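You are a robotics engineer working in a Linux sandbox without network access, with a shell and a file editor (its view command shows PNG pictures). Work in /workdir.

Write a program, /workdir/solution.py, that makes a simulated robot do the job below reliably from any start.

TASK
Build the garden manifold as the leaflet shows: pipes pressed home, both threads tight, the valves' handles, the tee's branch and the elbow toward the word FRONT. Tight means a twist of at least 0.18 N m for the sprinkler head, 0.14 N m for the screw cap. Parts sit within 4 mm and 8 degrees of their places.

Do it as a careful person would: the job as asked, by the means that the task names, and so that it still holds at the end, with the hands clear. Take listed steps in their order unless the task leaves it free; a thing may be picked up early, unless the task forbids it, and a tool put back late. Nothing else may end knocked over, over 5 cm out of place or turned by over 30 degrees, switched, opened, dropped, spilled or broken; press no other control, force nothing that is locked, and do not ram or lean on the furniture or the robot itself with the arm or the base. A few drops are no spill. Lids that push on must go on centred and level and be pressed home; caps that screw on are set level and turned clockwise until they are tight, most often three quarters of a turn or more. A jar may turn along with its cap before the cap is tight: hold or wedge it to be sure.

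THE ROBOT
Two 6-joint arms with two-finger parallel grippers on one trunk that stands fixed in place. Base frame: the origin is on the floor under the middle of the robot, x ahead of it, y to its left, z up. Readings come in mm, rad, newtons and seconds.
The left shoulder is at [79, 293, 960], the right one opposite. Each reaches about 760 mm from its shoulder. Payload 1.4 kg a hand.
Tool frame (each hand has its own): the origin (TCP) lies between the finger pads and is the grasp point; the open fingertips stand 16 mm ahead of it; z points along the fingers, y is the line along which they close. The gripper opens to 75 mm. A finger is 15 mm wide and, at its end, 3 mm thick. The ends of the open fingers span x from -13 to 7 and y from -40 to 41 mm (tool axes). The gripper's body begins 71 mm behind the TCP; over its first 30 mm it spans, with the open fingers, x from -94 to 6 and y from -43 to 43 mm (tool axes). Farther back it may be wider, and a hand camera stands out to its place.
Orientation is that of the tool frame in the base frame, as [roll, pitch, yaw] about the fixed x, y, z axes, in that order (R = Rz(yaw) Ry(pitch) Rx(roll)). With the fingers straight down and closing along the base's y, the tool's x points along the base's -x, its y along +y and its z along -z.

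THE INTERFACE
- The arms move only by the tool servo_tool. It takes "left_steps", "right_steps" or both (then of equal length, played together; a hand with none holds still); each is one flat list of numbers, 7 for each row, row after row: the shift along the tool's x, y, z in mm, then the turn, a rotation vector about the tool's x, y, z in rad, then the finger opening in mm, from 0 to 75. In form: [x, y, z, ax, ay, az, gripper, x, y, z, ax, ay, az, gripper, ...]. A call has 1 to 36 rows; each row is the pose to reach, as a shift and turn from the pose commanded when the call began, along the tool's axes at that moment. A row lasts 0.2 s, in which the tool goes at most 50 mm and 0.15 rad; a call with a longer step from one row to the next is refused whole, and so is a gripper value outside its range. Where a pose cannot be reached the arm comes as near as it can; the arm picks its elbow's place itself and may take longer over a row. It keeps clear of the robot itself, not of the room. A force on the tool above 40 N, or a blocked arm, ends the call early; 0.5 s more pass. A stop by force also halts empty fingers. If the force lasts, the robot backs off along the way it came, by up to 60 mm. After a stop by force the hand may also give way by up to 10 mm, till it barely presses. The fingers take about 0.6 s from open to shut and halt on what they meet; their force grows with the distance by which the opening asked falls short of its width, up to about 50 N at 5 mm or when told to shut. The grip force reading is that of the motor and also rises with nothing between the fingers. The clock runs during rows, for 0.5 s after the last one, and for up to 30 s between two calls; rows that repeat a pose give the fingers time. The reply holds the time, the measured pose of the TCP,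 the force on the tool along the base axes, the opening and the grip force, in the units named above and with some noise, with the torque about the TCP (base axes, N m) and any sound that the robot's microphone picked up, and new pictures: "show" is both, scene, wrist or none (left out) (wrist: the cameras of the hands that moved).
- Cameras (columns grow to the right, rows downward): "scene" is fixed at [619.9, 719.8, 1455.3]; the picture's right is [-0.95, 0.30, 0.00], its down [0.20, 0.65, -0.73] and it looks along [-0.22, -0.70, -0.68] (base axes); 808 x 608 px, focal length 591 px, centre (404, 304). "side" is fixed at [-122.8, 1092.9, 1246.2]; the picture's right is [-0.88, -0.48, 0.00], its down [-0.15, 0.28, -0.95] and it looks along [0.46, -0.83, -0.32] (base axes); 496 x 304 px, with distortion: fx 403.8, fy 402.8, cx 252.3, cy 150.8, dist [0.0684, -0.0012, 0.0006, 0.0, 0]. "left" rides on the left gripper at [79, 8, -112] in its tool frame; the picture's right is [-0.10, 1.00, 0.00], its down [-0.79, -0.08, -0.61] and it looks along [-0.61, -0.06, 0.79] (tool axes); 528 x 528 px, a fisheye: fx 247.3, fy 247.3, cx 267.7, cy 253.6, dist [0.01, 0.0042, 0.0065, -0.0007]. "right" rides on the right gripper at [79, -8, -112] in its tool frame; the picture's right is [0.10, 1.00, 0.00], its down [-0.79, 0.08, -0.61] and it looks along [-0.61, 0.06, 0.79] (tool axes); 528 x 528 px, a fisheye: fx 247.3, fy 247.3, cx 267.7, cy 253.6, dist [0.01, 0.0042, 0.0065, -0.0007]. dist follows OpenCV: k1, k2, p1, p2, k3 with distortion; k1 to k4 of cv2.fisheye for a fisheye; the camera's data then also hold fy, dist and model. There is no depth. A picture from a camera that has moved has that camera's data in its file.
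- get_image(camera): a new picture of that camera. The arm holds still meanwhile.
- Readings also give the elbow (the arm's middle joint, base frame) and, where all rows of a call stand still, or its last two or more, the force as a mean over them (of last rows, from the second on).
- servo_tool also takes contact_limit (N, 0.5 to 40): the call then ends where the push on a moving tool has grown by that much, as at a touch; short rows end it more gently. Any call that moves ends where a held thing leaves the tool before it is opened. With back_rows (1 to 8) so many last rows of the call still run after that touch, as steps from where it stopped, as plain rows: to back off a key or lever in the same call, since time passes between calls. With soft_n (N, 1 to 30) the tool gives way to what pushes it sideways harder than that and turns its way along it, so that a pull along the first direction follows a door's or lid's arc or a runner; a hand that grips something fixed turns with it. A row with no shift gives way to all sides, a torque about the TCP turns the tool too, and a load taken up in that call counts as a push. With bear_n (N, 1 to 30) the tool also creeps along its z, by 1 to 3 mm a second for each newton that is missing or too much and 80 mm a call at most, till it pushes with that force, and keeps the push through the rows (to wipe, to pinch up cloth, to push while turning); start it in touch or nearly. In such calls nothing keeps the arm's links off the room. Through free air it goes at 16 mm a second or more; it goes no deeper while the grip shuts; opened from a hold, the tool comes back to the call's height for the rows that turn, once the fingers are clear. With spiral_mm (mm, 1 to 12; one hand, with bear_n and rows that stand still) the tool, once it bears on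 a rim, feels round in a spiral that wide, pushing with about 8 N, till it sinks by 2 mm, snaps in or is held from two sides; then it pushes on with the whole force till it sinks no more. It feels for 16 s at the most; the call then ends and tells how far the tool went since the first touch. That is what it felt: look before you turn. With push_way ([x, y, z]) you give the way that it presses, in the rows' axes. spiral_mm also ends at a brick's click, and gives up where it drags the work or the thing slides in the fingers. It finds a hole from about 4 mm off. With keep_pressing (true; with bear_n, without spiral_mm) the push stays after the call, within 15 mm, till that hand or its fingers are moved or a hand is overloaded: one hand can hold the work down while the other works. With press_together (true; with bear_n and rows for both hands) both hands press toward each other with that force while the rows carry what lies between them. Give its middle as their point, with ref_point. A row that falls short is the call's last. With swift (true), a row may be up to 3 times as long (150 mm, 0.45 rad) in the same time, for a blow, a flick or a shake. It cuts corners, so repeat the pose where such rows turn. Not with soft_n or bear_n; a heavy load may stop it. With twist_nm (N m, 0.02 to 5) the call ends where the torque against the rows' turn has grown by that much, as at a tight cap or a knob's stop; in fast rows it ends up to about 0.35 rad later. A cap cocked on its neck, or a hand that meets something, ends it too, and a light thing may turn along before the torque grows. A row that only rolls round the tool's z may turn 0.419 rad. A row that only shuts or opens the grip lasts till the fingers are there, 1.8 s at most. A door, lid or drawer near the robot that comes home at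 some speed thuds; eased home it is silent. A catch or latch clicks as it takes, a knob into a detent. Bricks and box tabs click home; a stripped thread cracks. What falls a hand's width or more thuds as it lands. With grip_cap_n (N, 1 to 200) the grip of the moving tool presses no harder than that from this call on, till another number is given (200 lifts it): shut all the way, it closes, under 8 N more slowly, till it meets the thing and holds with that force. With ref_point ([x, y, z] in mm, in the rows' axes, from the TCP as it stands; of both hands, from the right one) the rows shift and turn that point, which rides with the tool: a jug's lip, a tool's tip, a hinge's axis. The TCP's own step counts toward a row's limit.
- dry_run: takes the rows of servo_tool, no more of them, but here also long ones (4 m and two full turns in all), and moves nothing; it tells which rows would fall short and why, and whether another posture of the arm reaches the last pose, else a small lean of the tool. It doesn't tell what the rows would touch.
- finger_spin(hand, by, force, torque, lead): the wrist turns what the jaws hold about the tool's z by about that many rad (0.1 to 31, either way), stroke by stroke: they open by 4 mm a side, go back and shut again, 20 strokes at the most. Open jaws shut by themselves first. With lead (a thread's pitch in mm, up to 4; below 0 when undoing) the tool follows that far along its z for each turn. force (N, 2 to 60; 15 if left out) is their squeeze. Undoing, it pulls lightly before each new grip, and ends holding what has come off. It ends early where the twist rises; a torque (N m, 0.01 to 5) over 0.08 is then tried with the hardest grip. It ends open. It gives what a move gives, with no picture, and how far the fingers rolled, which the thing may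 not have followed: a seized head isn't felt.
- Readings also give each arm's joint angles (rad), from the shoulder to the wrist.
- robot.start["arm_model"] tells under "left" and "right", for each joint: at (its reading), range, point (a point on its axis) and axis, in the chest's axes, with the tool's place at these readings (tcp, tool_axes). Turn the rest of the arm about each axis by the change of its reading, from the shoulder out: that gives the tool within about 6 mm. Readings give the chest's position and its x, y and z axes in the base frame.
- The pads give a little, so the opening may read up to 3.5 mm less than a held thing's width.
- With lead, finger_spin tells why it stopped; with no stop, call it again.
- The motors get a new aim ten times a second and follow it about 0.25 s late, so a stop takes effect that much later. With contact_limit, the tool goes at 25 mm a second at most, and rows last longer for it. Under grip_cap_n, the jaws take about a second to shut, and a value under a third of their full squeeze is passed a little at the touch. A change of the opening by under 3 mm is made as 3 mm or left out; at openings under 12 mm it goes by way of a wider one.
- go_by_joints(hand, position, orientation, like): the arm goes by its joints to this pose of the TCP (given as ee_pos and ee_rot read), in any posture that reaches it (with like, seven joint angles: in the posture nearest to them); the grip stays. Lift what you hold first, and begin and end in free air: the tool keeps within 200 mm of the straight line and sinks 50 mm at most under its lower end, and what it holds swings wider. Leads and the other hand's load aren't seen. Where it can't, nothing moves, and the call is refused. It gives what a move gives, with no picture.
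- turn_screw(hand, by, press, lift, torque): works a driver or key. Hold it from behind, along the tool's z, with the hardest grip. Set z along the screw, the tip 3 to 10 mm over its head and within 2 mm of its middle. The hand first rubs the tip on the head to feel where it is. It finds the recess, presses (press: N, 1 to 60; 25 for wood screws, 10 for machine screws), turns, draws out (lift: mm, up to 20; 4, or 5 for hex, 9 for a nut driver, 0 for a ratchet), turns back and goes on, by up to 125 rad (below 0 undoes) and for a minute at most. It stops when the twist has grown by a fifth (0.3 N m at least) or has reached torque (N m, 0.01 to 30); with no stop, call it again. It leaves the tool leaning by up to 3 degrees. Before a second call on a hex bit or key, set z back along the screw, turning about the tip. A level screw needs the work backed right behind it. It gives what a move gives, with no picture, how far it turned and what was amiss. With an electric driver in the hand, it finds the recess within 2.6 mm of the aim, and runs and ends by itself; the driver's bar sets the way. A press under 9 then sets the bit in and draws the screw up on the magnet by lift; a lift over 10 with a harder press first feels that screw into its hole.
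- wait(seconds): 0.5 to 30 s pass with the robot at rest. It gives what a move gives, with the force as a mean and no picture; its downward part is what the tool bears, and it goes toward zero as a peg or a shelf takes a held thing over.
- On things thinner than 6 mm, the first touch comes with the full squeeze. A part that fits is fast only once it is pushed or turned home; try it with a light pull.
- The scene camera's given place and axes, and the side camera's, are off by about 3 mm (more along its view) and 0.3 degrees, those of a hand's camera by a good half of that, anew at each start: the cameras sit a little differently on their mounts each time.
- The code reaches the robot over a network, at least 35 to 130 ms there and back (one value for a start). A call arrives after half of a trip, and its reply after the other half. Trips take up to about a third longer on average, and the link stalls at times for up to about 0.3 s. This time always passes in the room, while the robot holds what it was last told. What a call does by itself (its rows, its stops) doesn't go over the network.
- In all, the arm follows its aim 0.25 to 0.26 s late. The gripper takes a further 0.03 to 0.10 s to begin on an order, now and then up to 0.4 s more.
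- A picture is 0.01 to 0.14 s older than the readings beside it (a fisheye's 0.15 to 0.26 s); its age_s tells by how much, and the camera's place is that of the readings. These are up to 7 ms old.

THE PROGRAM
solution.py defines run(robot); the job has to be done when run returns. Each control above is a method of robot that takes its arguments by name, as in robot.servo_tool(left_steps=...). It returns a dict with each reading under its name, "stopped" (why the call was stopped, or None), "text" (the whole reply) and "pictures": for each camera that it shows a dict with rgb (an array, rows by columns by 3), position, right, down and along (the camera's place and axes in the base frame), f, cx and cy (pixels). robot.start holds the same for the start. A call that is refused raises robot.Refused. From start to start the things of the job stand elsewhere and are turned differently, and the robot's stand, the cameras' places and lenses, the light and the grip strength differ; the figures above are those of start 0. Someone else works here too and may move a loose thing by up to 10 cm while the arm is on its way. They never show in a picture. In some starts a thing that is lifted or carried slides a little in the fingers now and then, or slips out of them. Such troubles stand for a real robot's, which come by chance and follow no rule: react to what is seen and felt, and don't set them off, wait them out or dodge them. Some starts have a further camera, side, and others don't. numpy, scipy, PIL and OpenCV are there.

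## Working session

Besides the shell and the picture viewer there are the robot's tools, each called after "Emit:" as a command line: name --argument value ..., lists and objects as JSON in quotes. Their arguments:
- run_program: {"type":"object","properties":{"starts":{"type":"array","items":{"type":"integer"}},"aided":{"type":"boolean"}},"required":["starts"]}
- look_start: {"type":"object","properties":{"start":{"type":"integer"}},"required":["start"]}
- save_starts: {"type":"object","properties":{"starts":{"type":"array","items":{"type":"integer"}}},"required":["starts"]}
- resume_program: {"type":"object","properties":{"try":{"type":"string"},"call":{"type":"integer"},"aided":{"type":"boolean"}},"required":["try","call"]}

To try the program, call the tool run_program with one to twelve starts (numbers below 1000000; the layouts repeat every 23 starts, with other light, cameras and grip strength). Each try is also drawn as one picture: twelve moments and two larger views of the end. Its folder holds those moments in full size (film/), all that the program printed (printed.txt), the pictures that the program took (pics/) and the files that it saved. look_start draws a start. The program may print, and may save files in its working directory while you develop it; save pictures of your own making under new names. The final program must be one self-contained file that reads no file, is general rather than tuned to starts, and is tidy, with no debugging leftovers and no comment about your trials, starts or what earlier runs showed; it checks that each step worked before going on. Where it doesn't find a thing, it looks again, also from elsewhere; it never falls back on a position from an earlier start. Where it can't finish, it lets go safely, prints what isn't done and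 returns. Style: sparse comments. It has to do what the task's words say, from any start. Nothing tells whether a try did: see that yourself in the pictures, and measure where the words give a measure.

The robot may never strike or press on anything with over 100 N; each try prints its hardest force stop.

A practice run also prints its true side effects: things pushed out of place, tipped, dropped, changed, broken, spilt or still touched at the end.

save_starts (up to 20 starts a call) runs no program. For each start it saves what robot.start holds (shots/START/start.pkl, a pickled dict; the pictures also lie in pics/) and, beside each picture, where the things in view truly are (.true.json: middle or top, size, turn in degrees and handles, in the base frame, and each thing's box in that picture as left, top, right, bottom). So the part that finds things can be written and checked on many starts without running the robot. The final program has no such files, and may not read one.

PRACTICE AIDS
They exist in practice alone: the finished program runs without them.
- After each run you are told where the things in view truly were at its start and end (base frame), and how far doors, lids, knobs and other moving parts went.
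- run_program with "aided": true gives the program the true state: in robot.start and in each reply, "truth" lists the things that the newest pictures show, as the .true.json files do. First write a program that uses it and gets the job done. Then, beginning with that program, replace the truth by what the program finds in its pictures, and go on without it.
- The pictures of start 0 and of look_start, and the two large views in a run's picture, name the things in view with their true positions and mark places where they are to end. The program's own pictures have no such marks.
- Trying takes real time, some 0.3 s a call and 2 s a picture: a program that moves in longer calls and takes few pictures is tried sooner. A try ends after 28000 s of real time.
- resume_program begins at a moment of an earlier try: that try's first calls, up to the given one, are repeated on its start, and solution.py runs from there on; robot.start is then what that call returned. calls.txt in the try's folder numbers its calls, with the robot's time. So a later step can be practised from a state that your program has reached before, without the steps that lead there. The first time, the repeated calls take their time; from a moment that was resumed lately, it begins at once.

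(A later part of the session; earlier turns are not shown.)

```bash
cd /workdir; cat src/cc_colour.py src/d_outline.py src/e_kinematics.py src/f_match.py src/g_world.py
```

```text
# ---------------------------------------------------------------- colours

# material, weight, mean of (log brightness, red - green, blue - green) against the table, Cholesky factor
COLOURS = (
    (TABLE, 0.13, -0.45, 0.03, -0.07, 0.193, -0.002, 0.02, -0.009, -0.013, 0.032),
    (TABLE, 0.86, -0.02, 0, -0.01, 0.135, -0.004, 0.015, 0.011, -0.008, 0.022),
    (TABLE, 0.01, 0.04, -0.08, 0.1, 0.101, -0.002, 0.015, 0.004, -0.008, 0.032),
    (WOOD, 0.39, -0.81, 0.18, -0.21, 0.233, 0.018, 0.032, 0.008, -0.016, 0.03),
    (WOOD, 0.61, -0.44, 0.2, -0.28, 0.159, -0.025, 0.031, -0.012, 0.008, 0.038),
    (PLANK, 0.41, -1.3, 0.19, -0.13, 0.42, -0.045, 0.052, 0.055, -0.049, 0.04),
    (PLANK, 0.59, -0.85, 0.22, -0.1, 0.16, 0.023, 0.047, -0.006, -0.028, 0.025),
    (GREY, 0.05, -0.97, 0.1, -0.12, 0.495, 0, 0.065, -0.012, -0.077, 0.056),
    (GREY, 0.67, -1.01, -0.04, 0.08, 0.234, -0.027, 0.043, 0.033, -0.039, 0.032),
    (GREY, 0.28, -0.4, -0.1, 0.15, 0.243, 0.011, 0.03, -0.009, -0.02, 0.024),
    (BLACK, 0.54, -1.84, 0.15, -0.19, 0.298, -0.006, 0.039, -0.006, -0.033, 0.049),
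    (BLACK, 0.46, -1.42, 0.08, -0.1, 0.408, 0.008, 0.072, 0.002, -0.098, 0.045),
    (WHITE, 0.7, -0.62, 0.03, -0.04, 0.216, -0.011, 0.029, 0.011, -0.02, 0.028),
    (WHITE, 0.3, 0.06, -0.03, 0.06, 0.145, -0.004, 0.018, 0.013, -0.011, 0.021),
    (YELLOW, 0.14, -1.19, 0.2, -1.36, 0.203, 0.007, 0.045, 0.05, -0.086, 0.199),
    (YELLOW, 0.86, -0.49, 0.1, -1.26, 0.245, -0.039, 0.03, 0.184, 0.06, 0.224),
    (ORANGE, 0.65, -1.22, 0.63, -0.92, 0.241, 0.033, 0.056, 0.007, -0.116, 0.123),
    (ORANGE, 0.35, -0.57, 0.53, -0.59, 0.215, -0.082, 0.072, 0.033, -0.02, 0.164),
    (GREEN, 1, -1.32, -0.5, -0.47, 0.265, -0.048, 0.132, 0.056, 0.017, 0.065),
    (RED, 0.74, -1.44, 1.12, -0.19, 0.183, 0.032, 0.113, 0.033, 0.007, 0.073),
    (RED, 0.26, -1.11, 1.11, -0.01, 0.242, -0.062, 0.128, 0.026, -0.005, 0.036),
    (BLUE, 0.56, -1.24, -0.22, 0.54, 0.202, -0.031, 0.085, 0.034, -0.071, 0.041),
    (BLUE, 0.44, -1.07, -0.37, 0.66, 0.235, -0.002, 0.086, 0.032, -0.049, 0.037),
    (BRASS, 0.63, -1.11, 0.27, -0.93, 0.341, -0.016, 0.04, 0.02, 0.023, 0.137),
    (BRASS, 0.37, -0.24, 0.12, -0.69, 0.245, -0.064, 0.039, 0.218, -0.092, 0.14),
    (HOLE, 1, -1.74, -0.09, 0.11, 0.312, -0.003, 0.052, 0.01, -0.04, 0.041),
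)
LEVELS = 56
# how often a material is seen in the hand's deep shadow
IN_SHADE = {WHITE: 0.12, GREY: 0.15, **dict.fromkeys((YELLOW, ORANGE, GREEN, RED, BLUE), 0.3)}


def table_white(view):
    """Colour of the lit table top, by which all other colours are judged."""
    grid = np.stack(np.meshgrid(np.arange(20, 510, 3.0), np.arange(10, 300, 3.0)), -1).reshape(-1, 2)
    rays = view.rays(grid)
    x, y, _ = (view.eye + rays * (TABLE_Z - view.eye[2]) / np.minimum(rays[:, 2:], -0.1)).T
    colours = sample(view.rgb, grid[view.inside(grid) & (x > 250) & (x < 620) & (np.abs(y) < 600)])
    light = colours.mean(1)
    table = colours[light > 0.72 * np.percentile(light, 90)]
    unclipped = table[table.max(1) <= max(245, np.percentile(table.max(1), 15))]
    tint = np.median(unclipped / unclipped.mean(1, keepdims=True), 0)
    white = tint * np.percentile(table.mean(1), 70)
    # as far as the table is overexposed, the wood of the boards has to tell the tint
    for _ in range(3):
        r, g, b = np.log(colours / white + 0.06).T
        off = np.vstack([np.c_[r - g - 0.18, 0 * g, b - g + 0.27], np.zeros(3)])
        white = white * np.exp(min(1.5 * np.mean(colours.max(1) > 250), 1) * np.median(off[norm(off) < 0.12], 0))
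    return white


class Palette:
    """How well a colour of one camera suits each material, from 0 to 1."""

    def __init__(self, white):
        self.white, steps = white, 255 * ((np.arange(LEVELS) + 0.5) / LEVELS) ** 2
        rgb = np.stack(np.meshgrid(steps, steps, steps, indexing='ij'), -1).reshape(-1, 3)
        r, g, b = np.log(rgb / white + 0.06).T
        hues = np.stack([(r + g + b) / 3, r - g, b - g], -1)
        density = np.zeros((LEVELS ** 3, UNKNOWN + 1), np.float32)
        for material, weight, *numbers in COLOURS:
            L = np.zeros((3, 3))
            L[np.tril_indices(3)] = numbers[3:]
            for share, shade in ((1, (0, 0, 0)), (IN_SHADE.get(material, 0), (0.8 if material == WHITE else 0.5, 0, 0.2 * numbers[2]))):
                z = (hues + shade - numbers[:3]) @ np.linalg.inv(L).T
                density[:, material] += share * weight / np.linalg.det(L) * (1 + dot(z, z) / 7) ** -5
        self.table = density / (density.max(1, keepdims=True) + 0.3)
        clipped = (rgb.max(1) > 245) & (rgb.min(1) > 200)
        self.table[np.ix_(clipped, [TABLE, WHITE, GREY])] = 1, 1, 0.1
        self.table[:, BLACK] = np.maximum(self.table[:, BLACK], 0.6 * self.table[:, HOLE])
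        self.table[:, ROBOT] = self.table[:, [BLACK, HOLE]].max(1)
        self.table[:, HOLE] = np.clip(-0.4 - hues[:, 0], 0, 1)

    @staticmethod
    def index(rgb):
        r, g, b = np.moveaxis((np.sqrt(np.maximum(rgb, 0) / 255.1) * LEVELS).astype(np.int32), -1, 0)
        return (r * LEVELS + g) * LEVELS + b

    def suits(self, rgb, material):
        return self.table[self.index(rgb), material]


# ---------------------------------------------------------------- outlines of known things in a picture

TABLE_Z = 720.0


class Body:
    def __init__(self, name, shape, T, holder=None):
        self.name, self.shape, self.T, self.holder = name, shape, T, holder
        self.slots = self.anchor = None
        self.sureness = 0.0

    @property
    def centre(self):
        return apply(self.T, self.shape.centre)

    def storey(self):
        return self.holder.storey() + 1 if isinstance(self.holder, Body) else 0


def cast(bodies, eye, rays):
    """Distance, body and material that each ray meets first; the background is body -1."""
    distance, owner, material = np.full(len(rays), np.inf), np.full(len(rays), -1), np.full(len(rays), UNKNOWN)
    for k, body in enumerate(bodies):
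        to = body.centre - eye
        reach = to @ to - body.shape.radius ** 2 - 1
        near = np.flatnonzero(rays @ to > np.sqrt(reach)) if reach > 0 else np.arange(len(rays))
        if len(near):
            R = body.T[:3, :3]
            t, solid = body.shape.cast((eye - body.T[:3, 3]) @ R, rays[near] @ R)
            first = t < distance[near]
            near = near[first]
            distance[near], owner[near], material[near] = t[first], k, body.shape.material[solid[first]]
    return distance, owner, material


class Outline:
    """Visible edge points of some bodies among all; normals point from the body's surface outward."""

    def __init__(self, view, bodies, among, step=3.0):
        eye, rows = view.eye, [np.zeros((0, 9))]
        for body in bodies:
            distance = max(norm(body.centre - eye) - body.shape.radius / 2, 90.0)
            spacing = float(np.clip(step * distance / view.focal[0], 1.0, 6.0)) * (1 + (body.shape.radius > 100))
            local, tangents = body.shape.lines(apply(inverse(body.T), eye), spacing)
            rows.append(np.c_[local, tangents @ body.T[:3, :3].T, np.full(len(local), among.index(body)),
                              np.arange(len(local)), np.full(len(local), spacing)])
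        rows = np.concatenate(rows)
        self.among, self.local, self.owner = among, rows[:, :3], rows[:, 6].astype(int)
        self.index, self.spacing = rows[:, 7].astype(int), rows[:, 8]
        points = self.points()
        self.pixels = view.project(points)
        along = view.project(points + 0.05 * rows[:, 3:6]) - self.pixels
        self.length = np.minimum(norm(along) / 0.05 * self.spacing, 8.0)
        self.normals = unit(along) @ [[0, 1], [-1, 0]]
        self.keep(view.inside(self.pixels))
        depth = norm(self.points() - eye)
        sides = self.pixels + np.array([-0.4, 0.4, -2.2, 2.2])[:, None, None] * self.normals
        distance, owner, material = (a.reshape(4, -1) for a in cast(among, eye, view.rays(sides.reshape(-1, 2))))
        gap = np.where(owner[:2] == self.owner, np.abs(distance[:2] - depth), np.inf)
        own, every = (gap + 1e3 * (material[:2] >= HOLE)).argmin(0), np.arange(len(depth))
        self.normals *= (1 - 2 * own)[:, None]
        self.inner, self.outer = material[own, every], material[1 - own, every]
        slack = 1.5 + 0.3 * np.sqrt(depth)
        self.keep((gap[own, every] < slack) & (distance[:2].min(0) > depth - slack) & (self.inner != self.outer)
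                  & (material[:2] == material[2:]).all(0) & ((self.outer != ROBOT) | (self.inner == ROBOT)))

    def keep(self, chosen):
        for name, value in vars(self).items():
            if isinstance(value, np.ndarray):
                setattr(self, name, value[chosen])

    def points(self):
        T = np.array([body.T for body in self.among])[self.owner]
        return (T[:, :3, :3] @ self.local[..., None])[..., 0] + T[:, :3, 3]


# ---------------------------------------------------------------- the arms' geometry

SIDES = {'left': 1.0, 'right': -1.0}
JOINT_LOW = np.array([-2.5, -1.536, 0.30, -1.536, -1.536, -2.059])
JOINT_HIGH = np.array([2.5, 2.059, 3.054, 1.536, 1.536, 2.059])
UPPER_ARM, FOREARM, FOREARM_BEND = 264.0, np.hypot(245, 60), np.arctan2(60, 245)
JOINT_AXES = (2, 1, 1, 1, 0, 2)
FINGERS_DOWN = turn(1, np.pi)
WRIST_TO_TOOL = pose([-44, 0, -166.3]) @ FINGERS_DOWN


def shoulder(hand):
    return np.array([60.0, 300 * SIDES[hand], 960.0])


def links(hand, q):
    """Frames of the six joints and of the tool."""
    q = np.asarray(q, float) + [0, 0, 0, -np.pi, 0, 0]
    steps = (shoulder(hand), (20, 0, 0), (0, 0, UPPER_ARM), (-60, 0, 245), (0, 0, -74), (0, 0, 0))
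    frames = [np.eye(4)]
    for k in range(6):
        frames.append(frames[-1] @ pose(steps[k]) @ turn(JOINT_AXES[k], q[..., k]))
    return frames[1:] + [frames[-1] @ WRIST_TO_TOOL]


def solve_joints(hand, T):
    """Joint angles for tool poses, and how far each pose is inside the arm's limits (rad)."""
    wrist = T @ inverse(WRIST_TO_TOOL)
    x, y, z = np.moveaxis(wrist[..., :3, 3] - shoulder(hand), -1, 0)
    bearing = np.arctan2(y, x)
    M = turn(2, -bearing) @ wrist
    pitch = np.arctan2(M[..., 0, 2], M[..., 2, 2])
    r, z = np.hypot(x, y) - 20 + 74 * np.sin(pitch), z + 74 * np.cos(pitch)
    cos = (r * r + z * z - UPPER_ARM ** 2 - FOREARM ** 2) / (2 * UPPER_ARM * FOREARM)
    bend = np.arccos(np.clip(cos, -1, 1))
    lean = np.arctan2(r, z) - np.arctan2(FOREARM * np.sin(bend), UPPER_ARM + FOREARM * np.cos(bend))
    q = np.stack([bearing, lean, bend + FOREARM_BEND, pitch + np.pi - lean - bend - FOREARM_BEND,
                  np.arcsin(np.clip(-M[..., 1, 2], -1, 1)), np.arctan2(M[..., 1, 0], M[..., 1, 1])], -1)
    margin = np.minimum(q - JOINT_LOW, JOINT_HIGH - q).min(-1)
    return q, np.minimum(margin, np.where(cos < 1, bend - 0.2, 0.8 - cos))


def jacobian(hand, q):
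    """Shift of the TCP and turn of the tool for each joint's turn."""
    frames = links(hand, q)
    axes = np.array([frame[:3, k] for frame, k in zip(frames, JOINT_AXES)])
    return np.c_[np.cross(axes, frames[6][:3, 3] - np.array(frames)[:6, :3, 3]), axes].T


def leaning(heading, tilt):
    """Tool pointing down, its fingers raised by tilt toward the heading."""
    return turn(2, heading) @ turn(1, -np.asarray(tilt)) @ FINGERS_DOWN


# ---------------------------------------------------------------- matching outlines to a picture

class Matches:
    """The picture's edges across each outline point, weighed by contrast and by the colours on both sides."""

    def __init__(self, view, outline, reach):
        self.view, self.outline = view, outline
        steps, normals = np.arange(-reach - 2.5, reach + 2.6, 0.5), outline.normals
        self.start = view.project(outline.points())
        line = self.start[:, None] + steps[:, None] * normals[:, None]
        aside = 0.8 * normals[:, None, ::-1] * [1, -1]
        rgb = (sample(view.rgb, line + aside) + sample(view.rgb, line - aside)) / 2
        linear = 255 * (rgb / 255) ** 1.7
        slope = norm(linear[:, 2:] - linear[:, :-2])
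        slope = (slope[:, 2:] + 2 * slope[:, 1:-1] + slope[:, :-2]) / 4
        before, here, after = slope[:, 1:-3], slope[:, 2:-2], slope[:, 3:-1]
        peak = (here > before) & (here >= after)
        self.offsets = steps[4:-4] + peak * 0.25 * (before - after) / np.minimum(before - 2 * here + after, -1e-6)
        light = rgb[:, 4:-4].mean(-1)
        contrast = here / (1.7 * ((light + 10) / 255) ** 0.7 * (light + 40))
        index, table = view.palette.index(rgb), view.palette.table
        own, other = outline.inner[:, None], outline.outer[:, None]
        inner = table[index[:, :-8], own]
        outer = np.where(other == UNKNOWN, 1 - 0.6 * table[index[:, 8:], own], table[index[:, 8:], other])
        self.strength = (peak * contrast ** 2 / (contrast ** 2 + np.where(own == WHITE, 0.06, 0.1) ** 2) * np.minimum(contrast / 0.6 + 0.6, 1.2)
                         * (0.08 + 0.92 * inner ** 0.4) * (0.3 + 0.7 * outer ** 0.3))

    def residuals(self, pixels, sigma):
        """For each point at pixels: the way to its edge and the trust in that."""
        way = self.offsets - dot(pixels - self.start, self.outline.normals)[:, None]
        weights = self.strength * np.exp(-0.5 * (way / np.reshape(sigma, (-1, 1))) ** 2)
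        total = weights.sum(1) + 1e-9
        return dot(weights, way) / total, total / (total + 0.15) * np.minimum(1, dot(weights, self.strength) / total)

    def support(self, body):
        """Share of the body's visible outline that the picture bears out, and that outline's length."""
        own = self.outline.owner == self.outline.among.index(body)
        length = self.outline.length * own
        trust = self.residuals(self.view.project(self.outline.points()), 1.0)[1]
        return (trust @ length) / (length.sum() + 1e-6), length.sum()


def twist_rows(view, outline):
    """Pixels of the outline's points, and how each moves across its edge for a twist about the base's origin."""
    points = outline.points()
    pixels = view.project(points + np.vstack([np.zeros(3), 0.01 * np.eye(3)])[:, None])
    G = dot(pixels[1:] - pixels[0], outline.normals).T / 0.01
    return pixels[0], np.c_[G, np.cross(points, G)]


def about(point):
    """Turns a twist about this point into one about the base's origin."""
    A = np.eye(6)
    A[:3, 3:] = np.cross(point, np.eye(3)).T
    return A


def both_axes(T):
    return np.kron(np.eye(2), T[:3, :3])


def about_middle(body, covariance):
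    """A covariance about the body's middle as one about its origin."""
    A = about(body.centre - body.T[:3, 3])
    return A @ covariance @ A.T


def spread(shift, angle):
    """Covariance of a pose from its deviations in mm and degrees."""
    return np.diag(np.r_[np.broadcast_to(shift, 3), np.broadcast_to(angle, 3) * DEG] ** 2)


# ---------------------------------------------------------------- what is known of the room and the arms

BORNE_OUT = 0.17


class World:
    """A Kalman filter over the arms' errors and the poses of all things."""

    def __init__(self):
        self.x, self.P = np.zeros(0), np.zeros((0, 0))
        self.arms, self.bodies = {}, []

    def extend(self, mean, covariance):
        slots = len(self.x) + np.arange(len(mean))
        self.x, self.P = np.r_[self.x, mean], block_diag(self.P, covariance)
        return slots

    def put(self, body, T, covariance, holder=None):
        """Starts the body's estimate anew at T; it and the covariance are kept in the frame of any holder."""
        if body.slots is None:
            body.slots = self.extend(np.zeros(6), covariance)
        if body not in self.bodies:
            self.bodies.append(body)
        self.x[body.slots] = self.P[body.slots] = self.P[:, body.slots] = 0
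        self.P[np.ix_(body.slots, body.slots)] = covariance
        body.holder, body.anchor, body.T = holder, inverse(holder.T) @ T if holder else T, T

    def doubt(self, body, covariance):
        self.P[np.ix_(body.slots, body.slots)] += covariance

    def forget(self, body):
        if body in self.bodies:
            self.bodies.remove(body)
        body.holder = None

    def measure(self, body, T, frame, covariance):
        """Takes in that the body is at T, as judged from a frame with this sensitivity."""
        S = np.linalg.solve(about(body.T[:3, 3]), self.sensitivity(body) - frame)
        gain = self.P @ S.T @ np.linalg.inv(S @ self.P @ S.T + covariance)
        self.x, self.P = self.x + gain @ offset(T, body.T), self.P - gain @ S @ self.P
        self.refresh()

    def refresh(self):
        for arm in self.arms.values():
            arm.T = arm.true_pose(arm.q, arm.lash)
        for body in sorted(self.bodies, key=Body.storey):
            T = nudged(body.anchor, self.x[body.slots])
            body.T = body.holder.T @ T if body.holder else T

    def sensitivity(self, body):
        """The body's twist for each change of the state."""
        if isinstance(body.holder, Body):
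            S = self.sensitivity(body.holder)
        else:
            S = body.holder.sensitivity() if body.holder else np.zeros((6, len(self.x)))
        if body.slots is not None:
            S[:, body.slots] = about(body.T[:3, 3]) @ (both_axes(body.holder.T) if body.holder else np.eye(6))
        return S

    def observe(self, arm, view):
        """Fits the state to a picture; returns each body's support in it."""
        view.T, view.hands = arm.camera(), [other.hand_body(other is arm) for other in self.arms.values()]
        prior, wanted = self.x, [body for body in self.bodies if view.may_show(body)]
        fits = [self.fit(arm, view, wanted, prior, prior, 6.0)]
        if fits[0][0] < BORNE_OUT:
            fits += [self.fit(arm, view, wanted, prior, start, 3.0) for start in self.leaps(arm, view, wanted, prior)]
        share, x, covariance, support = max(fits, key=lambda fit: fit[0] + 0.07 * (fit is fits[0]))
        self.P = covariance if share > BORNE_OUT / 2 else (covariance + 3 * self.P) / 4
        self.assume(x, arm, view)
        return support

    def assume(self, x, arm, view):
        self.x = x
        self.refresh()
        view.T = arm.camera()
        for hand, other in zip(view.hands, self.arms.values()):
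            hand.T = other.T

    def leaps(self, arm, view, wanted, prior):
        """States far from the prior that bring much of the outline onto edges."""
        self.assume(prior, arm, view)
        outline = Outline(view, wanted, self.bodies + view.hands)
        if outline.length.sum() < 120:
            return []
        variances, axes = np.linalg.eigh(self.P)
        root, rows = axes * np.sqrt(np.maximum(variances, 0)), twist_rows(view, outline)[1]
        relative = np.array([self.sensitivity(body) - arm.sensitivity(camera=True) for body in self.bodies]) @ root
        moves, sizes, modes = np.linalg.svd((rows[:, None] @ relative[outline.owner])[:, 0], full_matrices=False)
        tries = np.random.default_rng(0).normal(0, 2.2, (4000, 4))
        edges = cv2.blur(cv2.dilate(np.float32(Matches(view, outline, 24).strength), np.ones((1, 7))), (7, 1))
        steps = np.int32(np.clip(2 * moves[:, :4] * sizes[:4] @ tries.T + edges.shape[1] / 2, 0, edges.shape[1] - 1))
        scores = outline.length @ np.take_along_axis(edges, steps, 1) - 0.5 * dot(tries, tries)
        return prior + tries[np.argsort(-scores)[:4]] @ modes[:4] @ root.T

    def fit(self, arm, view, wanted, prior, start, widest):
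        """The share of the outlines that is borne out, the state, its covariance and each body's support."""
        self.assume(start, arm, view)
        among = self.bodies + view.hands
        wanted = wanted + [hand for hand in view.hands if hand.holder is arm and arm.gap > 60]
        for stage, floor in enumerate((2.0, 1.3, 0.9)):
            outline = Outline(view, wanted, among) if stage != 1 else outline
            outline.keep((outline.inner != ROBOT) | (outline.pixels[:, 1] < 305))
            seen = [(body, outline.owner == among.index(body)) for body in wanted]
            relative = [self.sensitivity(body) - arm.sensitivity(camera=True) for body in wanted]
            rows, sigma = twist_rows(view, outline)[1], np.zeros(len(outline.owner))
            for (body, own_points), S in zip(seen, relative):
                sigma[own_points] = dot(rows[own_points] @ (S @ self.P @ S.T), rows[own_points])
            sigma = np.clip(np.sqrt(sigma) * 0.6 ** stage, floor, max(widest / 2 ** stage, 1.5))
            matches = Matches(view, outline, np.ceil(2 * sigma.max(initial=1.5)))
            for _ in range(3):
                pixels, rows = twist_rows(view, outline)
                way, trust = matches.residuals(pixels, sigma)
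                weights = trust * outline.length / 3 / np.maximum(sigma, 1) ** 2
                H, g = np.zeros_like(self.P), np.zeros_like(self.x)
                for (body, own_points), S in zip(seen, relative):
                    J, A = rows[own_points], about(body.centre)
                    information = J.T @ (J * weights[own_points, None])
                    blunt = np.linalg.inv(np.eye(6) + information @ A @ model_error(body, view) @ A.T)
                    H += S.T @ blunt @ information @ S
                    g += S.T @ blunt @ J.T @ (weights * way)[own_points]
                gain = np.linalg.solve(np.eye(len(g)) + self.P @ H, self.P)
                self.assume(prior + gain @ (g + H @ (self.x - prior)), arm, view)
        support = {body: matches.support(body) for body in wanted if body in self.bodies}
        shares, lengths = np.array([(BORNE_OUT, 20), *support.values()]).T
        return shares @ lengths / lengths.sum(), self.x, (gain + gain.T) / 2, support


def model_error(body, view):
    """A picture tells a thing's distance only by its width, which blur, glare and a squeeze falsify."""
    depth = np.r_[body.centre - view.eye, 0, 0, 0] * (0.8 if body.name == 'washer' else 0.25) / body.shape.half[:2].min()
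    return spread(0.15, 0.25) + np.outer(depth, depth)
```

```bash
cd /workdir; cat src/h_arm.py src/i_clear.py src/j_grips.py
```

```text
# ---------------------------------------------------------------- an arm

FLEX = 1 / 450
GIVE = 1 / np.array([80.0, 80, 80, 11, 11, 11]) + FLEX
BACKLASH = np.array([0.155, 0.03, 0.015, 0.005, 0.058, 0.03]) * DEG
DRIFT = spread(0.35, 0.09)
OPEN, EXCESS_WEIGHT = 75.0, 1.2
# the upper arm, the forearm, the wrist and the camera, each in the frame of its link
LIMBS = {1: Shape(lathe([(100, UPPER_ARM + 20, 45, 45, ROBOT)])),
         2: Shape(lathe([(0, FOREARM, 45, 45, ROBOT)], axis=unit((-60, 0, 245)))),
         3: Shape(lathe([(-100, 40, 42, 42, ROBOT)]) + lathe([(0, 102, 36, 36, ROBOT)], (0, 0, -70), (1, 0, 0))),
         6: Shape(box((-8, 105), (-26, 26), (-142, -90), ROBOT))}


def read_pose(reply, hand):
    return pose(reply[hand + '_ee_pos'], Rotation.from_euler('xyz', reply[hand + '_ee_rot']).as_matrix())


class Arm:
    """Takes and gives true poses; its errors are part of the world's state."""

    def __init__(self, robot, world, hand):
        self.robot, self.world, self.hand = robot, world, hand
        self.q = solve_joints(hand, read_pose(robot.start, hand))[0]
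        self.command, self.lash = self.q.copy(), np.zeros(6)
        self.gap, self.opening = robot.start[hand + '_finger_gap'], OPEN
        self.mount = inverse(read_pose(robot.start, hand)) @ View(robot.start['pictures'][hand]).T
        self.palette = self.view = self.stopped = self.leant = self.width = None
        self.force = self.torque = np.zeros(3)
        self.unsure, self.sounds, self.support = np.ones(6), '', {}
        # the joints' zero errors are taken to cancel at the tool where it points down
        down = solve_joints(hand, pose([380, 250 * SIDES[hand], 880]) @ FINGERS_DOWN)[0]
        tie = np.vstack([np.eye(6), -jacobian(hand, down)[:3]])
        zero = np.array([0.4, 0.7, 0.4, 3, 2.5, 3]) * DEG
        slots = world.extend(tie @ [0, 0.5 * DEG, 0, 0, 0, 0], tie * zero ** 2 @ tie.T + np.diag([0] * 6 + [16] * 3))
        self.zero, self.base = slots[:6], slots[6:]
        self.sag = world.extend(np.array([0, 1.5, 1, 1.7, 2.4, 0]) * DEG, np.diag(np.array([0, 1, 1, 0.5, 0.5, 0]) * DEG) ** 2)
        self.drift = world.extend(np.zeros(6), DRIFT)
        self.seat = world.extend(np.zeros(6), spread((1.3, 1.3, 2.3), 0.18))
        self.T = self.true_pose(self.q, self.lash)
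        world.arms[hand] = self

    def levers(self, q):
        """The hand's lever about each joint, in metres."""
        frames = links(self.hand, q)
        mass = (frames[6] @ [-44, 0, -90, 1])[..., :3]
        return np.stack([dot(frame[..., :3, k], np.cross(mass - frame[..., :3, 3], -UP))
                         for frame, k in zip(frames, JOINT_AXES)], -1) / 1000

    def errors(self, q, lash):
        return self.world.x[self.zero] + self.world.x[self.sag] * self.levers(q) - BACKLASH * lash

    def true_pose(self, q, lash):
        x = self.world.x
        return nudged(shifted(links(self.hand, q + self.errors(q, lash))[6], x[self.base]), x[self.drift])

    def joints(self, T):
        """Readings at which the tool truly is at T, and the margin to the arm's limits."""
        x = self.world.x
        undone = pose(T[..., :3, 3] - x[self.base] - x[self.drift[:3]],
                      Rotation.from_rotvec(-x[self.drift[3:]]).as_matrix() @ T[..., :3, :3])
        q, margin = solve_joints(self.hand, undone)
        q = q - self.errors(q - x[self.zero], 0)
        inside = np.minimum(np.minimum(q - JOINT_LOW, JOINT_HIGH - q).min(-1), q[..., 2] - FOREARM_BEND - 0.2)
        return q, np.minimum(margin + 0.03, inside)

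    def camera(self, T=None):
        step = self.world.x[self.seat]
        return (self.T if T is None else T) @ self.mount @ nudged(np.eye(4), step)

    def sensitivity(self, camera=False):
        S, A = np.zeros((6, len(self.world.x))), about(self.T[:3, 3])
        J = A @ jacobian(self.hand, self.q + self.world.x[self.zero])
        S[:, self.zero], S[:, self.sag], S[:3, self.base], S[:, self.drift] = J, J * self.levers(self.q), np.eye(3), A
        if camera:
            T = self.camera()
            S[:, self.seat] = about(T[:3, 3]) @ both_axes(T)
        return S

    def hand_body(self, own):
        return Body('hand', gripper(round(self.gap), own), self.T, self)

    def bulk(self, q, gap):
        """The arm as an obstacle to the other one."""
        frames = links(self.hand, q)[:6] + [self.true_pose(q, 0)]
        return [Body('arm', shape, frames[k]) for k, shape in [*LIMBS.items(), (6, gripper(round(gap)))]]

    def note(self, reply, passed=()):
        """Takes in the readings after a call that led through the joint angles passed."""
        q, world = solve_joints(self.hand, read_pose(reply, self.hand))[0], self.world
        path = np.diff(np.vstack([self.q, *passed, q]), axis=0)
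        for step in path:
            self.lash = np.clip(self.lash + step / (0.1 * DEG), -1, 1)
        kept = np.exp(-(np.abs(path).sum(0) @ [500, 500, 400, 200, 150, 100]) / 80)
        world.x[self.drift] *= kept
        world.P[self.drift] *= kept
        world.P[:, self.drift] *= kept
        world.P[np.ix_(self.drift, self.drift)] += (1 - kept ** 2) * DRIFT
        self.q, self.gap = q, reply[self.hand + '_finger_gap']
        self.force = np.array(reply[self.hand + '_wrist_force'])
        self.torque = np.array(reply[self.hand + '_wrist_torque'])
        world.refresh()

    def take_in(self, picture):
        view = View(picture)
        view.T = self.camera()
        view.palette = self.palette = self.palette or Palette(table_white(view))
        return view

    def friction(self, q):
        """How far each joint trails its command while it moves."""
        band = np.array([0.24, 0.06, 0.40, 0.32, 0.31, 0.31])
        band[1] += 1.6 * abs(self.levers(q)[1])
        return band * DEG

    def lead(self, q, force):
        """How far the command has to lead each joint for the tool to push with this force."""
        return GIVE * (jacobian(self.hand, q)[:3].T @ force) / 1000

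    def flex(self, force):
        """How far the readings sink under a downward push while the tool stays."""
        return force * FLEX * norm(jacobian(self.hand, self.q)[2]) ** 2 / 1000

    def steps(self, commands, openings):
        steps = inverse(links(self.hand, self.command)[6]) @ links(self.hand, commands)[6]
        rows = np.c_[steps[:, :3, 3], Rotation.from_matrix(steps[:, :3, :3]).as_rotvec(), openings]
        return {self.hand + '_steps': np.round(rows, 5).ravel().tolist()}

    def within_reach(self, path):
        """How many of these joint angles the robot would let the arm reach, one after the other."""
        reply = self.robot.dry_run(**self.steps(path + self.command - self.q, [self.opening] * len(path)))
        short = re.search(self.hand + r' hand would fall short: row (\d+)', reply['text'])
        return int(short[1]) - 1 if short else len(path)

    def send(self, commands, passed=(), opening=None, look=False):
        """Plays rows of commanded joint angles, with any new opening from halfway on; returns whether it got through."""
        opening, rows = self.opening if opening is None else opening, [self.command]
        for command in commands:
            step = offset(*links(self.hand, np.array([command, rows[-1]]))[6])
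            rows += list(np.linspace(rows[-1], command, int(max(norm(step[:3]) / 44, norm(step[3:]) / 0.13)) + 2)[1:])
        half, rows = (len(rows) - 1) // 2, np.array(rows[1:] + rows[-1:] * (2 if look else 0))
        letting_go = self.opening == 0 < opening
        for chunk in np.array_split(np.arange(len(rows)), len(rows) // 34 + 1):
            openings = np.where(chunk < half, self.opening, opening)
            reply = self.robot.servo_tool(**self.steps(rows[chunk], openings),
                                          **({'show': 'wrist'} if look and chunk[-1] == len(rows) - 1 else {}))
            self.command, self.opening = rows[chunk[-1]], float(openings[-1])
            self.stopped, self.leant = reply['stopped'], 'leant on' in reply['text']
            self.sounds += ' ' + str(reply.get('heard', ''))
            through = not self.stopped and all(float(mm) <= 2 for mm in re.findall(r'short by ([\d.]+) mm', reply['text']))
            if not through:
                break
        self.note(reply, passed if through else ())
        if letting_go or not through:
            self.command, self.unsure = self.q + EXCESS_WEIGHT * GIVE * self.levers(self.q), np.ones(6)
        if look and through:
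            self.view = self.take_in(reply['pictures'][self.hand])
            self.support = self.world.observe(self, self.view)
        elif look and self.stopped:
            self.look()
        return through

    def strained(self):
        return norm(self.force) > 11 or norm(self.torque) > 0.45 or self.leant

    def slipped(self):
        return self.gap < max(self.width - 6, self.width / 2)

    def look(self):
        stopped = self.stopped
        self.hold(rows=1, look=True)
        self.stopped = stopped

    def rows(self, path, pace, force=np.zeros(3)):
        """Commands along a path of joint angles, ahead of it by the joints' friction and by a push."""
        rows, start = [], self.q
        way = np.clip((self.command - self.q - self.lead(self.q, force)) / self.friction(self.q), -1, 1)
        for end in path:
            step = offset(*links(self.hand, np.array([end, start]))[6])
            count = int(max(norm(step[:3]) / pace, max(norm(step[3:]), np.abs(end - start).max()) / 0.1)) + 1
            ahead = np.sign(end - start)
            way = ahead + (way - ahead) * np.exp(-np.abs(end - start) / (0.1 * DEG))
            rows += list(np.linspace(start, end, count + 1)[1:] + self.friction(end) * way + self.lead(end, force))
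            start = end
        return np.array(rows), way

    def follow(self, path, pace=30.0, **options):
        """Moves through free air along a path of joint angles."""
        before, (rows, way) = self.q, self.rows(path, pace)
        if not self.send(np.vstack([rows, rows[-1]]), path[:-1], **options):
            if not self.stopped:
                raise NoWay('the %s arm has fallen short' % self.hand)
            return False
        # the true command is not reported, so it is inferred from where the joints come to rest
        if norm(self.force) < 5:
            band = self.friction(self.q)
            moved = (np.abs(way) > 0.9) & ((self.q - before) * way > 0.15 * DEG)
            error = self.q + band * np.where(moved, way, np.clip((self.command - self.q) / band, -1.2, 1.2)) - self.command
            self.command = self.command + error * np.maximum(self.unsure, 0.3)
            self.unsure = np.where(moved, self.unsure / (1 + self.unsure), self.unsure)
        return True

    def line(self, *poses):
        """Joint angles along straight lines through the poses."""
        points, start = [], self.T
        for T in poses:
            step = offset(T, start)
            count = int(max(norm(step[:3]) / 12, norm(step[3:]) / 0.09)) + 1
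            points += [nudged(start, step * k / count) for k in range(1, count + 1)]
            start = T
        q, margins = self.joints(np.array(points))
        if margins.min() < min(-0.12, margins[0] - 0.02):
            raise NoWay('out of reach of the %s arm' % self.hand)
        return q

    def go(self, *poses, **options):
        return self.follow(self.line(*poses), **options)

    def touch(self, *poses, force=0.0, pull=0.0, pace=3.0):
        """Moves slowly where the hand may meet something, pressing down with the force and pulling aside."""
        path = self.line(*poses)
        rows = self.rows(path, pace, pull - force * UP)[0]
        return self.send(np.vstack([rows, rows[-1]]), path[:-1])

    def relax(self):
        """Takes back any push, so that the hand does not spring when it lets go."""
        self.touch(self.T)
        for _ in range(3):
            if norm(self.force) > 6:
                self.command, self.unsure = self.q + self.lead(self.q, -0.6 * self.force), np.ones(6)
                self.touch(self.T)

    def pulse(self, q, force, stay=3):
        """Presses down for a moment from the joint angles q."""
        top, rest = (q + self.lead(q, -push * UP) for push in (force, 2))
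        count = max(4, int(norm(offset(*links(self.hand, np.array([top, q]))[6])[:3]) / 32) + 1)
        return self.send(np.vstack([np.linspace(self.command, top, count + 1)[1:], [top] * stay,
                                    np.linspace(top, rest, count + 1)[1:]]))

    def hold(self, opening=None, rows=2, **options):
        return self.send(np.array([self.command] * rows), opening=opening, **options)


# ---------------------------------------------------------------- keeping clear of things

FAR = 25.0
FINGER_SKIN = np.vstack([skin[(skin[:, 2] > low) & (skin[:, 2] <= high)] for spacing, low, high in ((6, -15, 20), (9, -62, -15))
                         for skin in [Shape(sum((block(piece, ROBOT) for piece in FINGER), [])).skin(spacing)]])
PALM = [(x, y, -84, 17) for x in (-80, -56, -32, -8) for y in (-36, -12, 12, 36)]
WRIST = [(-44, 0, z, 36) for z in (-115, -145, -175)]
UPPER_ARM_BALLS = [(0, 0, UPPER_ARM * s, 45) for s in (0.75, 1)]
FOREARM_BALLS = [(-60 * s, 0, 245 * s, 45) for s in (0.25, 0.5, 0.75, 1)]
MOTOR = [(25, 0, -45, 35), (58, 0, -70, 37), (84, 0, -70, 37)]
CAMERA = [(79, 0, -116, 26), (50, 0, -120, 22), (20, 0, -120, 22)]


def balls(points, radius=0.0):
    return np.c_[points, np.full(len(points), radius)]


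def finger_balls(gap):
    finger = FINGER_SKIN + [0, gap / 2, 0]
    return balls(np.vstack([finger, finger * [1, -1, 1]]))


def hand_balls(gap):
    return np.vstack([finger_balls(gap), PALM, WRIST, CAMERA])


def carried(T, local):
    """Balls (x, y, z, radius) given in a frame, at each pose of that frame."""
    points = apply(T, local[:, :3])
    return np.concatenate([points, np.broadcast_to(local[:, 3:], points.shape[:-1] + (1,))], -1)


def arm_balls(hand, q):
    frames = links(hand, q)[1:4]
    return np.concatenate([carried(T, np.array(local)) for T, local in zip(frames, (UPPER_ARM_BALLS, FOREARM_BALLS, MOTOR))], -2)


def clearance(sets, bodies, floor=TABLE_Z):
    """For each set of balls, the least distance to the bodies and the table, up to FAR."""
    points, radii = sets[..., :3].reshape(-1, 3), sets[..., 3].ravel()
    gaps = np.minimum(points[:, 2] - radii - floor, FAR)
    low, high = points.min(0, initial=np.inf), points.max(0, initial=-np.inf)
    for body in bodies:
        centre, half = body.centre, np.abs(body.T[:3, :3]) @ body.shape.half + FAR
        if (centre + half + 45 > low).all() and (centre - half - 45 < high).all():
            near = np.flatnonzero(points[:, 2] - radii < centre[2] + half[2])
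            near = near[(np.abs(points[near] - centre) < half + radii[near, None]).all(1)]
            distance = body.shape.distances(apply(inverse(body.T), points[near])).min(1) - radii[near]
            gaps[near] = np.minimum(gaps[near], distance)
    return gaps.reshape(sets.shape[:-1]).min(-1, initial=FAR)


def surroundings(left, right):
    """Room kept for what stands behind and beside the two boards, and for the robot's trunk."""
    x, left, right = (left[0] + right[0]) / 2, left[1], right[1]
    behind = block([(x + dx, y, TABLE_Z + z) for dx, z in ((140, 0), (230, 260), (400, 260), (400, 0))
                    for y in (right + 130, left - 110)], UNKNOWN)
    beside = block([(x + dx, right - dy, TABLE_Z + z) for dy, z in ((192, 0), (230, 75), (400, 75), (400, 0))
                    for dx in (-60, 200)], UNKNOWN)
    zones = [behind, beside, box((x + 100, x + 400), (left + 125, left + 400), (TABLE_Z, TABLE_Z + 350), UNKNOWN),
             box((-100, 125), (-400, 400), (0, 1020), UNKNOWN), box((-100, 80), (-70, 70), (0, 1500), UNKNOWN)]
    return [Body('surroundings', Shape(zone), np.eye(4)) for zone in zones]


# ---------------------------------------------------------------- ways to hold and to rest each part

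ROUND, PLAY = 24, 16.0
EVERY_SPIN = tuple(range(0, 360, 15))
STRAYS = pose(np.array([(x, 0, z) for x in (-2.0, 2.0) for z in (-2.0, 2.5)]))


def zone(height, width, cost=0.0, spins=(0,), depths=(0, 7)):
    return pose([0, 0, height]), width, cost, spins, [(0, 0, depth) for depth in depths]


def pipe_zones(*heights):
    return [zone(height, 2 * PIPE, 0.004 * height, depths=(0, 7.5)) for height in heights]


VALVE_ZONES = [zone(70.5, 2 * FITTING, 0.1, EVERY_SPIN, (3, 7)), zone(42, 37, 0.2, (90, 270), (5,))]
# each part's number of turns that look alike, and where the pads may take it
HOLDS = {
    'long pipe': (ROUND, pipe_zones(50, 68, 85, 100)),
    'short pipe': (ROUND, pipe_zones(44, 54, 66)),
    'stub pipe': (ROUND, pipe_zones(42, 50)),
    'blue valve': (1, VALVE_ZONES),
    'red valve': (1, VALVE_ZONES),
    'tee': (1, [zone(42, 2 * FITTING, 0, (90, 270), (0,)), zone(66, 2 * FITTING, 0.15, EVERY_SPIN, (3,))]),
    'elbow': (1, [zone(24, 2 * FITTING, 0, (90, 270)), zone(13, 2 * FITTING, 0.3, (0, 180), (4, 7))]),
    'adaptor': (6, [zone(28, 31, 0, (90,)), zone(11, 2 * FITTING, 0.5, (0, 15, 30, 45), (7,)),
                    zone(41, 19.4, 0.8, (0, 15, 30, 45), (10,))]),
    'hose tail': (ROUND, [zone(16, 2 * FITTING)]),
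    'sprinkler head': (ROUND, [zone(10, 31.8, depths=(6, 9)), zone(14, 31.8, 0.3, depths=(6, 9))]),
    'screw cap': (ROUND, [zone(10, 31.2, depths=(6, 9))]),
    'stop end': (ROUND, [zone(15, 2 * FITTING, depths=(2, 7))]),
    'washer': (ROUND, []),
}


REVERSIBLE = ('long pipe', 'short pipe', 'stub pipe', 'washer')
# how a part may come to lie (lean, and turn about its axis): steady ways, in which it may be set down, and others
STANDING, LYING, UPSIDE_DOWN = (0, 0), (90, 0), (180, 0)
VALVE_RESTS = [STANDING, (93, 15), (93, 165)], [UPSIDE_DOWN, (90, -90)]
RESTS = {
    'long pipe': ([STANDING, LYING], []),
    'short pipe': ([STANDING, LYING], []),
    'stub pipe': ([STANDING, LYING], []),
    'blue valve': VALVE_RESTS,
    'red valve': VALVE_RESTS,
    'tee': ([STANDING, LYING, (90, 180)], [UPSIDE_DOWN]),
    'elbow': ([LYING, (90, 180)], [STANDING, (15, 90)]),
    'adaptor': ([STANDING, (85, 0)], [(112, 0), UPSIDE_DOWN]),
    'hose tail': ([STANDING, LYING], [(104, 0), UPSIDE_DOWN]),
    'sprinkler head': ([STANDING, (101, 0)], [(25, 0), (163, 0)]),
    'screw cap': ([STANDING, LYING], [(28, 0), (152, 0), UPSIDE_DOWN]),
    'stop end': ([STANDING, LYING], [(25, 0), UPSIDE_DOWN]),
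    'washer': ([STANDING], []),
}


def resting(name, ways):
    """The part's poses on a level top at height 0, with its middle over the origin."""
    shape, poses = SHAPES[name], []
    for lean, spin in ways:
        T = turn(1, lean * DEG) @ turn(2, spin * DEG)
        poses.append(shifted(T, -np.r_[apply(T, shape.centre)[:2], apply(T, shape.points)[:, 2].min()]))
    return np.array(poses)


def wall_grips():
    """One finger goes into the washer's hole, down to its underside; taken across, the washer would squash."""
    tilts = np.arange(0, 61, 7.5) * DEG
    tips = pose(np.outer(np.interp(tilts, (0, 0.5, 0.8), (0.4, 4.5, 6.4)), (1, 0, 0)) + 15 * UP)
    grips = np.vstack([leaning(spin, tilts) @ inverse(tips) for spin in (0, np.pi)])
    return shifted(grips, [0, 12.3, 0] - apply(grips, FINGER[0][:4])[..., 2:].min(1) * UP)


class Kind:
    """All grips that suit a part, as tool poses in its frame."""

    def __init__(self, name):
        self.shape, (order, zones) = SHAPES[name], HOLDS[name]
        self.round, self.alike = order == ROUND, turn(2, np.arange(order) * 2 * np.pi / order)
        if name in REVERSIBLE:
            self.alike = np.vstack([self.alike, self.alike @ pose(2 * self.shape.centre[2] * UP) @ turn(1, np.pi)])
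        self.skin = balls(self.shape.skin(7))
        itself, tilts = [Body(name, self.shape, np.eye(4))], np.arange(-135, 136, 7.5) * DEG
        grips = list(wall_grips()) if name == 'washer' else []
        widths, costs = [4.3] * len(grips), [0.0] * len(grips)
        for frame, width, cost, spins, touches in zones:
            for spin, touch in product(spins, touches):
                G = frame @ leaning(spin * DEG, tilts) @ inverse(pose(touch))
                shut = clearance(carried(G, hand_balls(width + 3)), itself, -np.inf)
                wide = clearance(carried(G @ pose([0, 0, -12]), hand_balls(width + PLAY)), itself, -np.inf)
                palm = clearance(carried(G, np.array(PALM + CAMERA)), itself, -np.inf)
                # a finger that is a little off must not shut on a wider stretch of the part
                astray = clearance(carried(G[:, None] @ STRAYS, finger_balls(width)), itself, -np.inf).min(1)
                good = (shut > 1) & (wide > 2) & (palm > 5)
                grips += list(G[good])
                widths += [width] * good.sum()
                costs += list(cost + 0.02 * touch[2] - 0.4 * np.clip(astray[good] + 0.3, -2.5, 0))
        self.grips, self.widths, self.costs = np.array(grips), np.array(widths), np.array(costs)

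    def squared(self, T):
        """T with a round part turned about its axis so that its y axis lies level."""
        across = np.cross(UP, T[:3, 2])
        if not self.round or norm(across) < 0.15:
            return T
        return pose(T[:3, 3], np.column_stack([np.cross(unit(across), T[:3, 2]), unit(across), T[:3, 2]]))


kind_of = lru_cache(None)(Kind)
```

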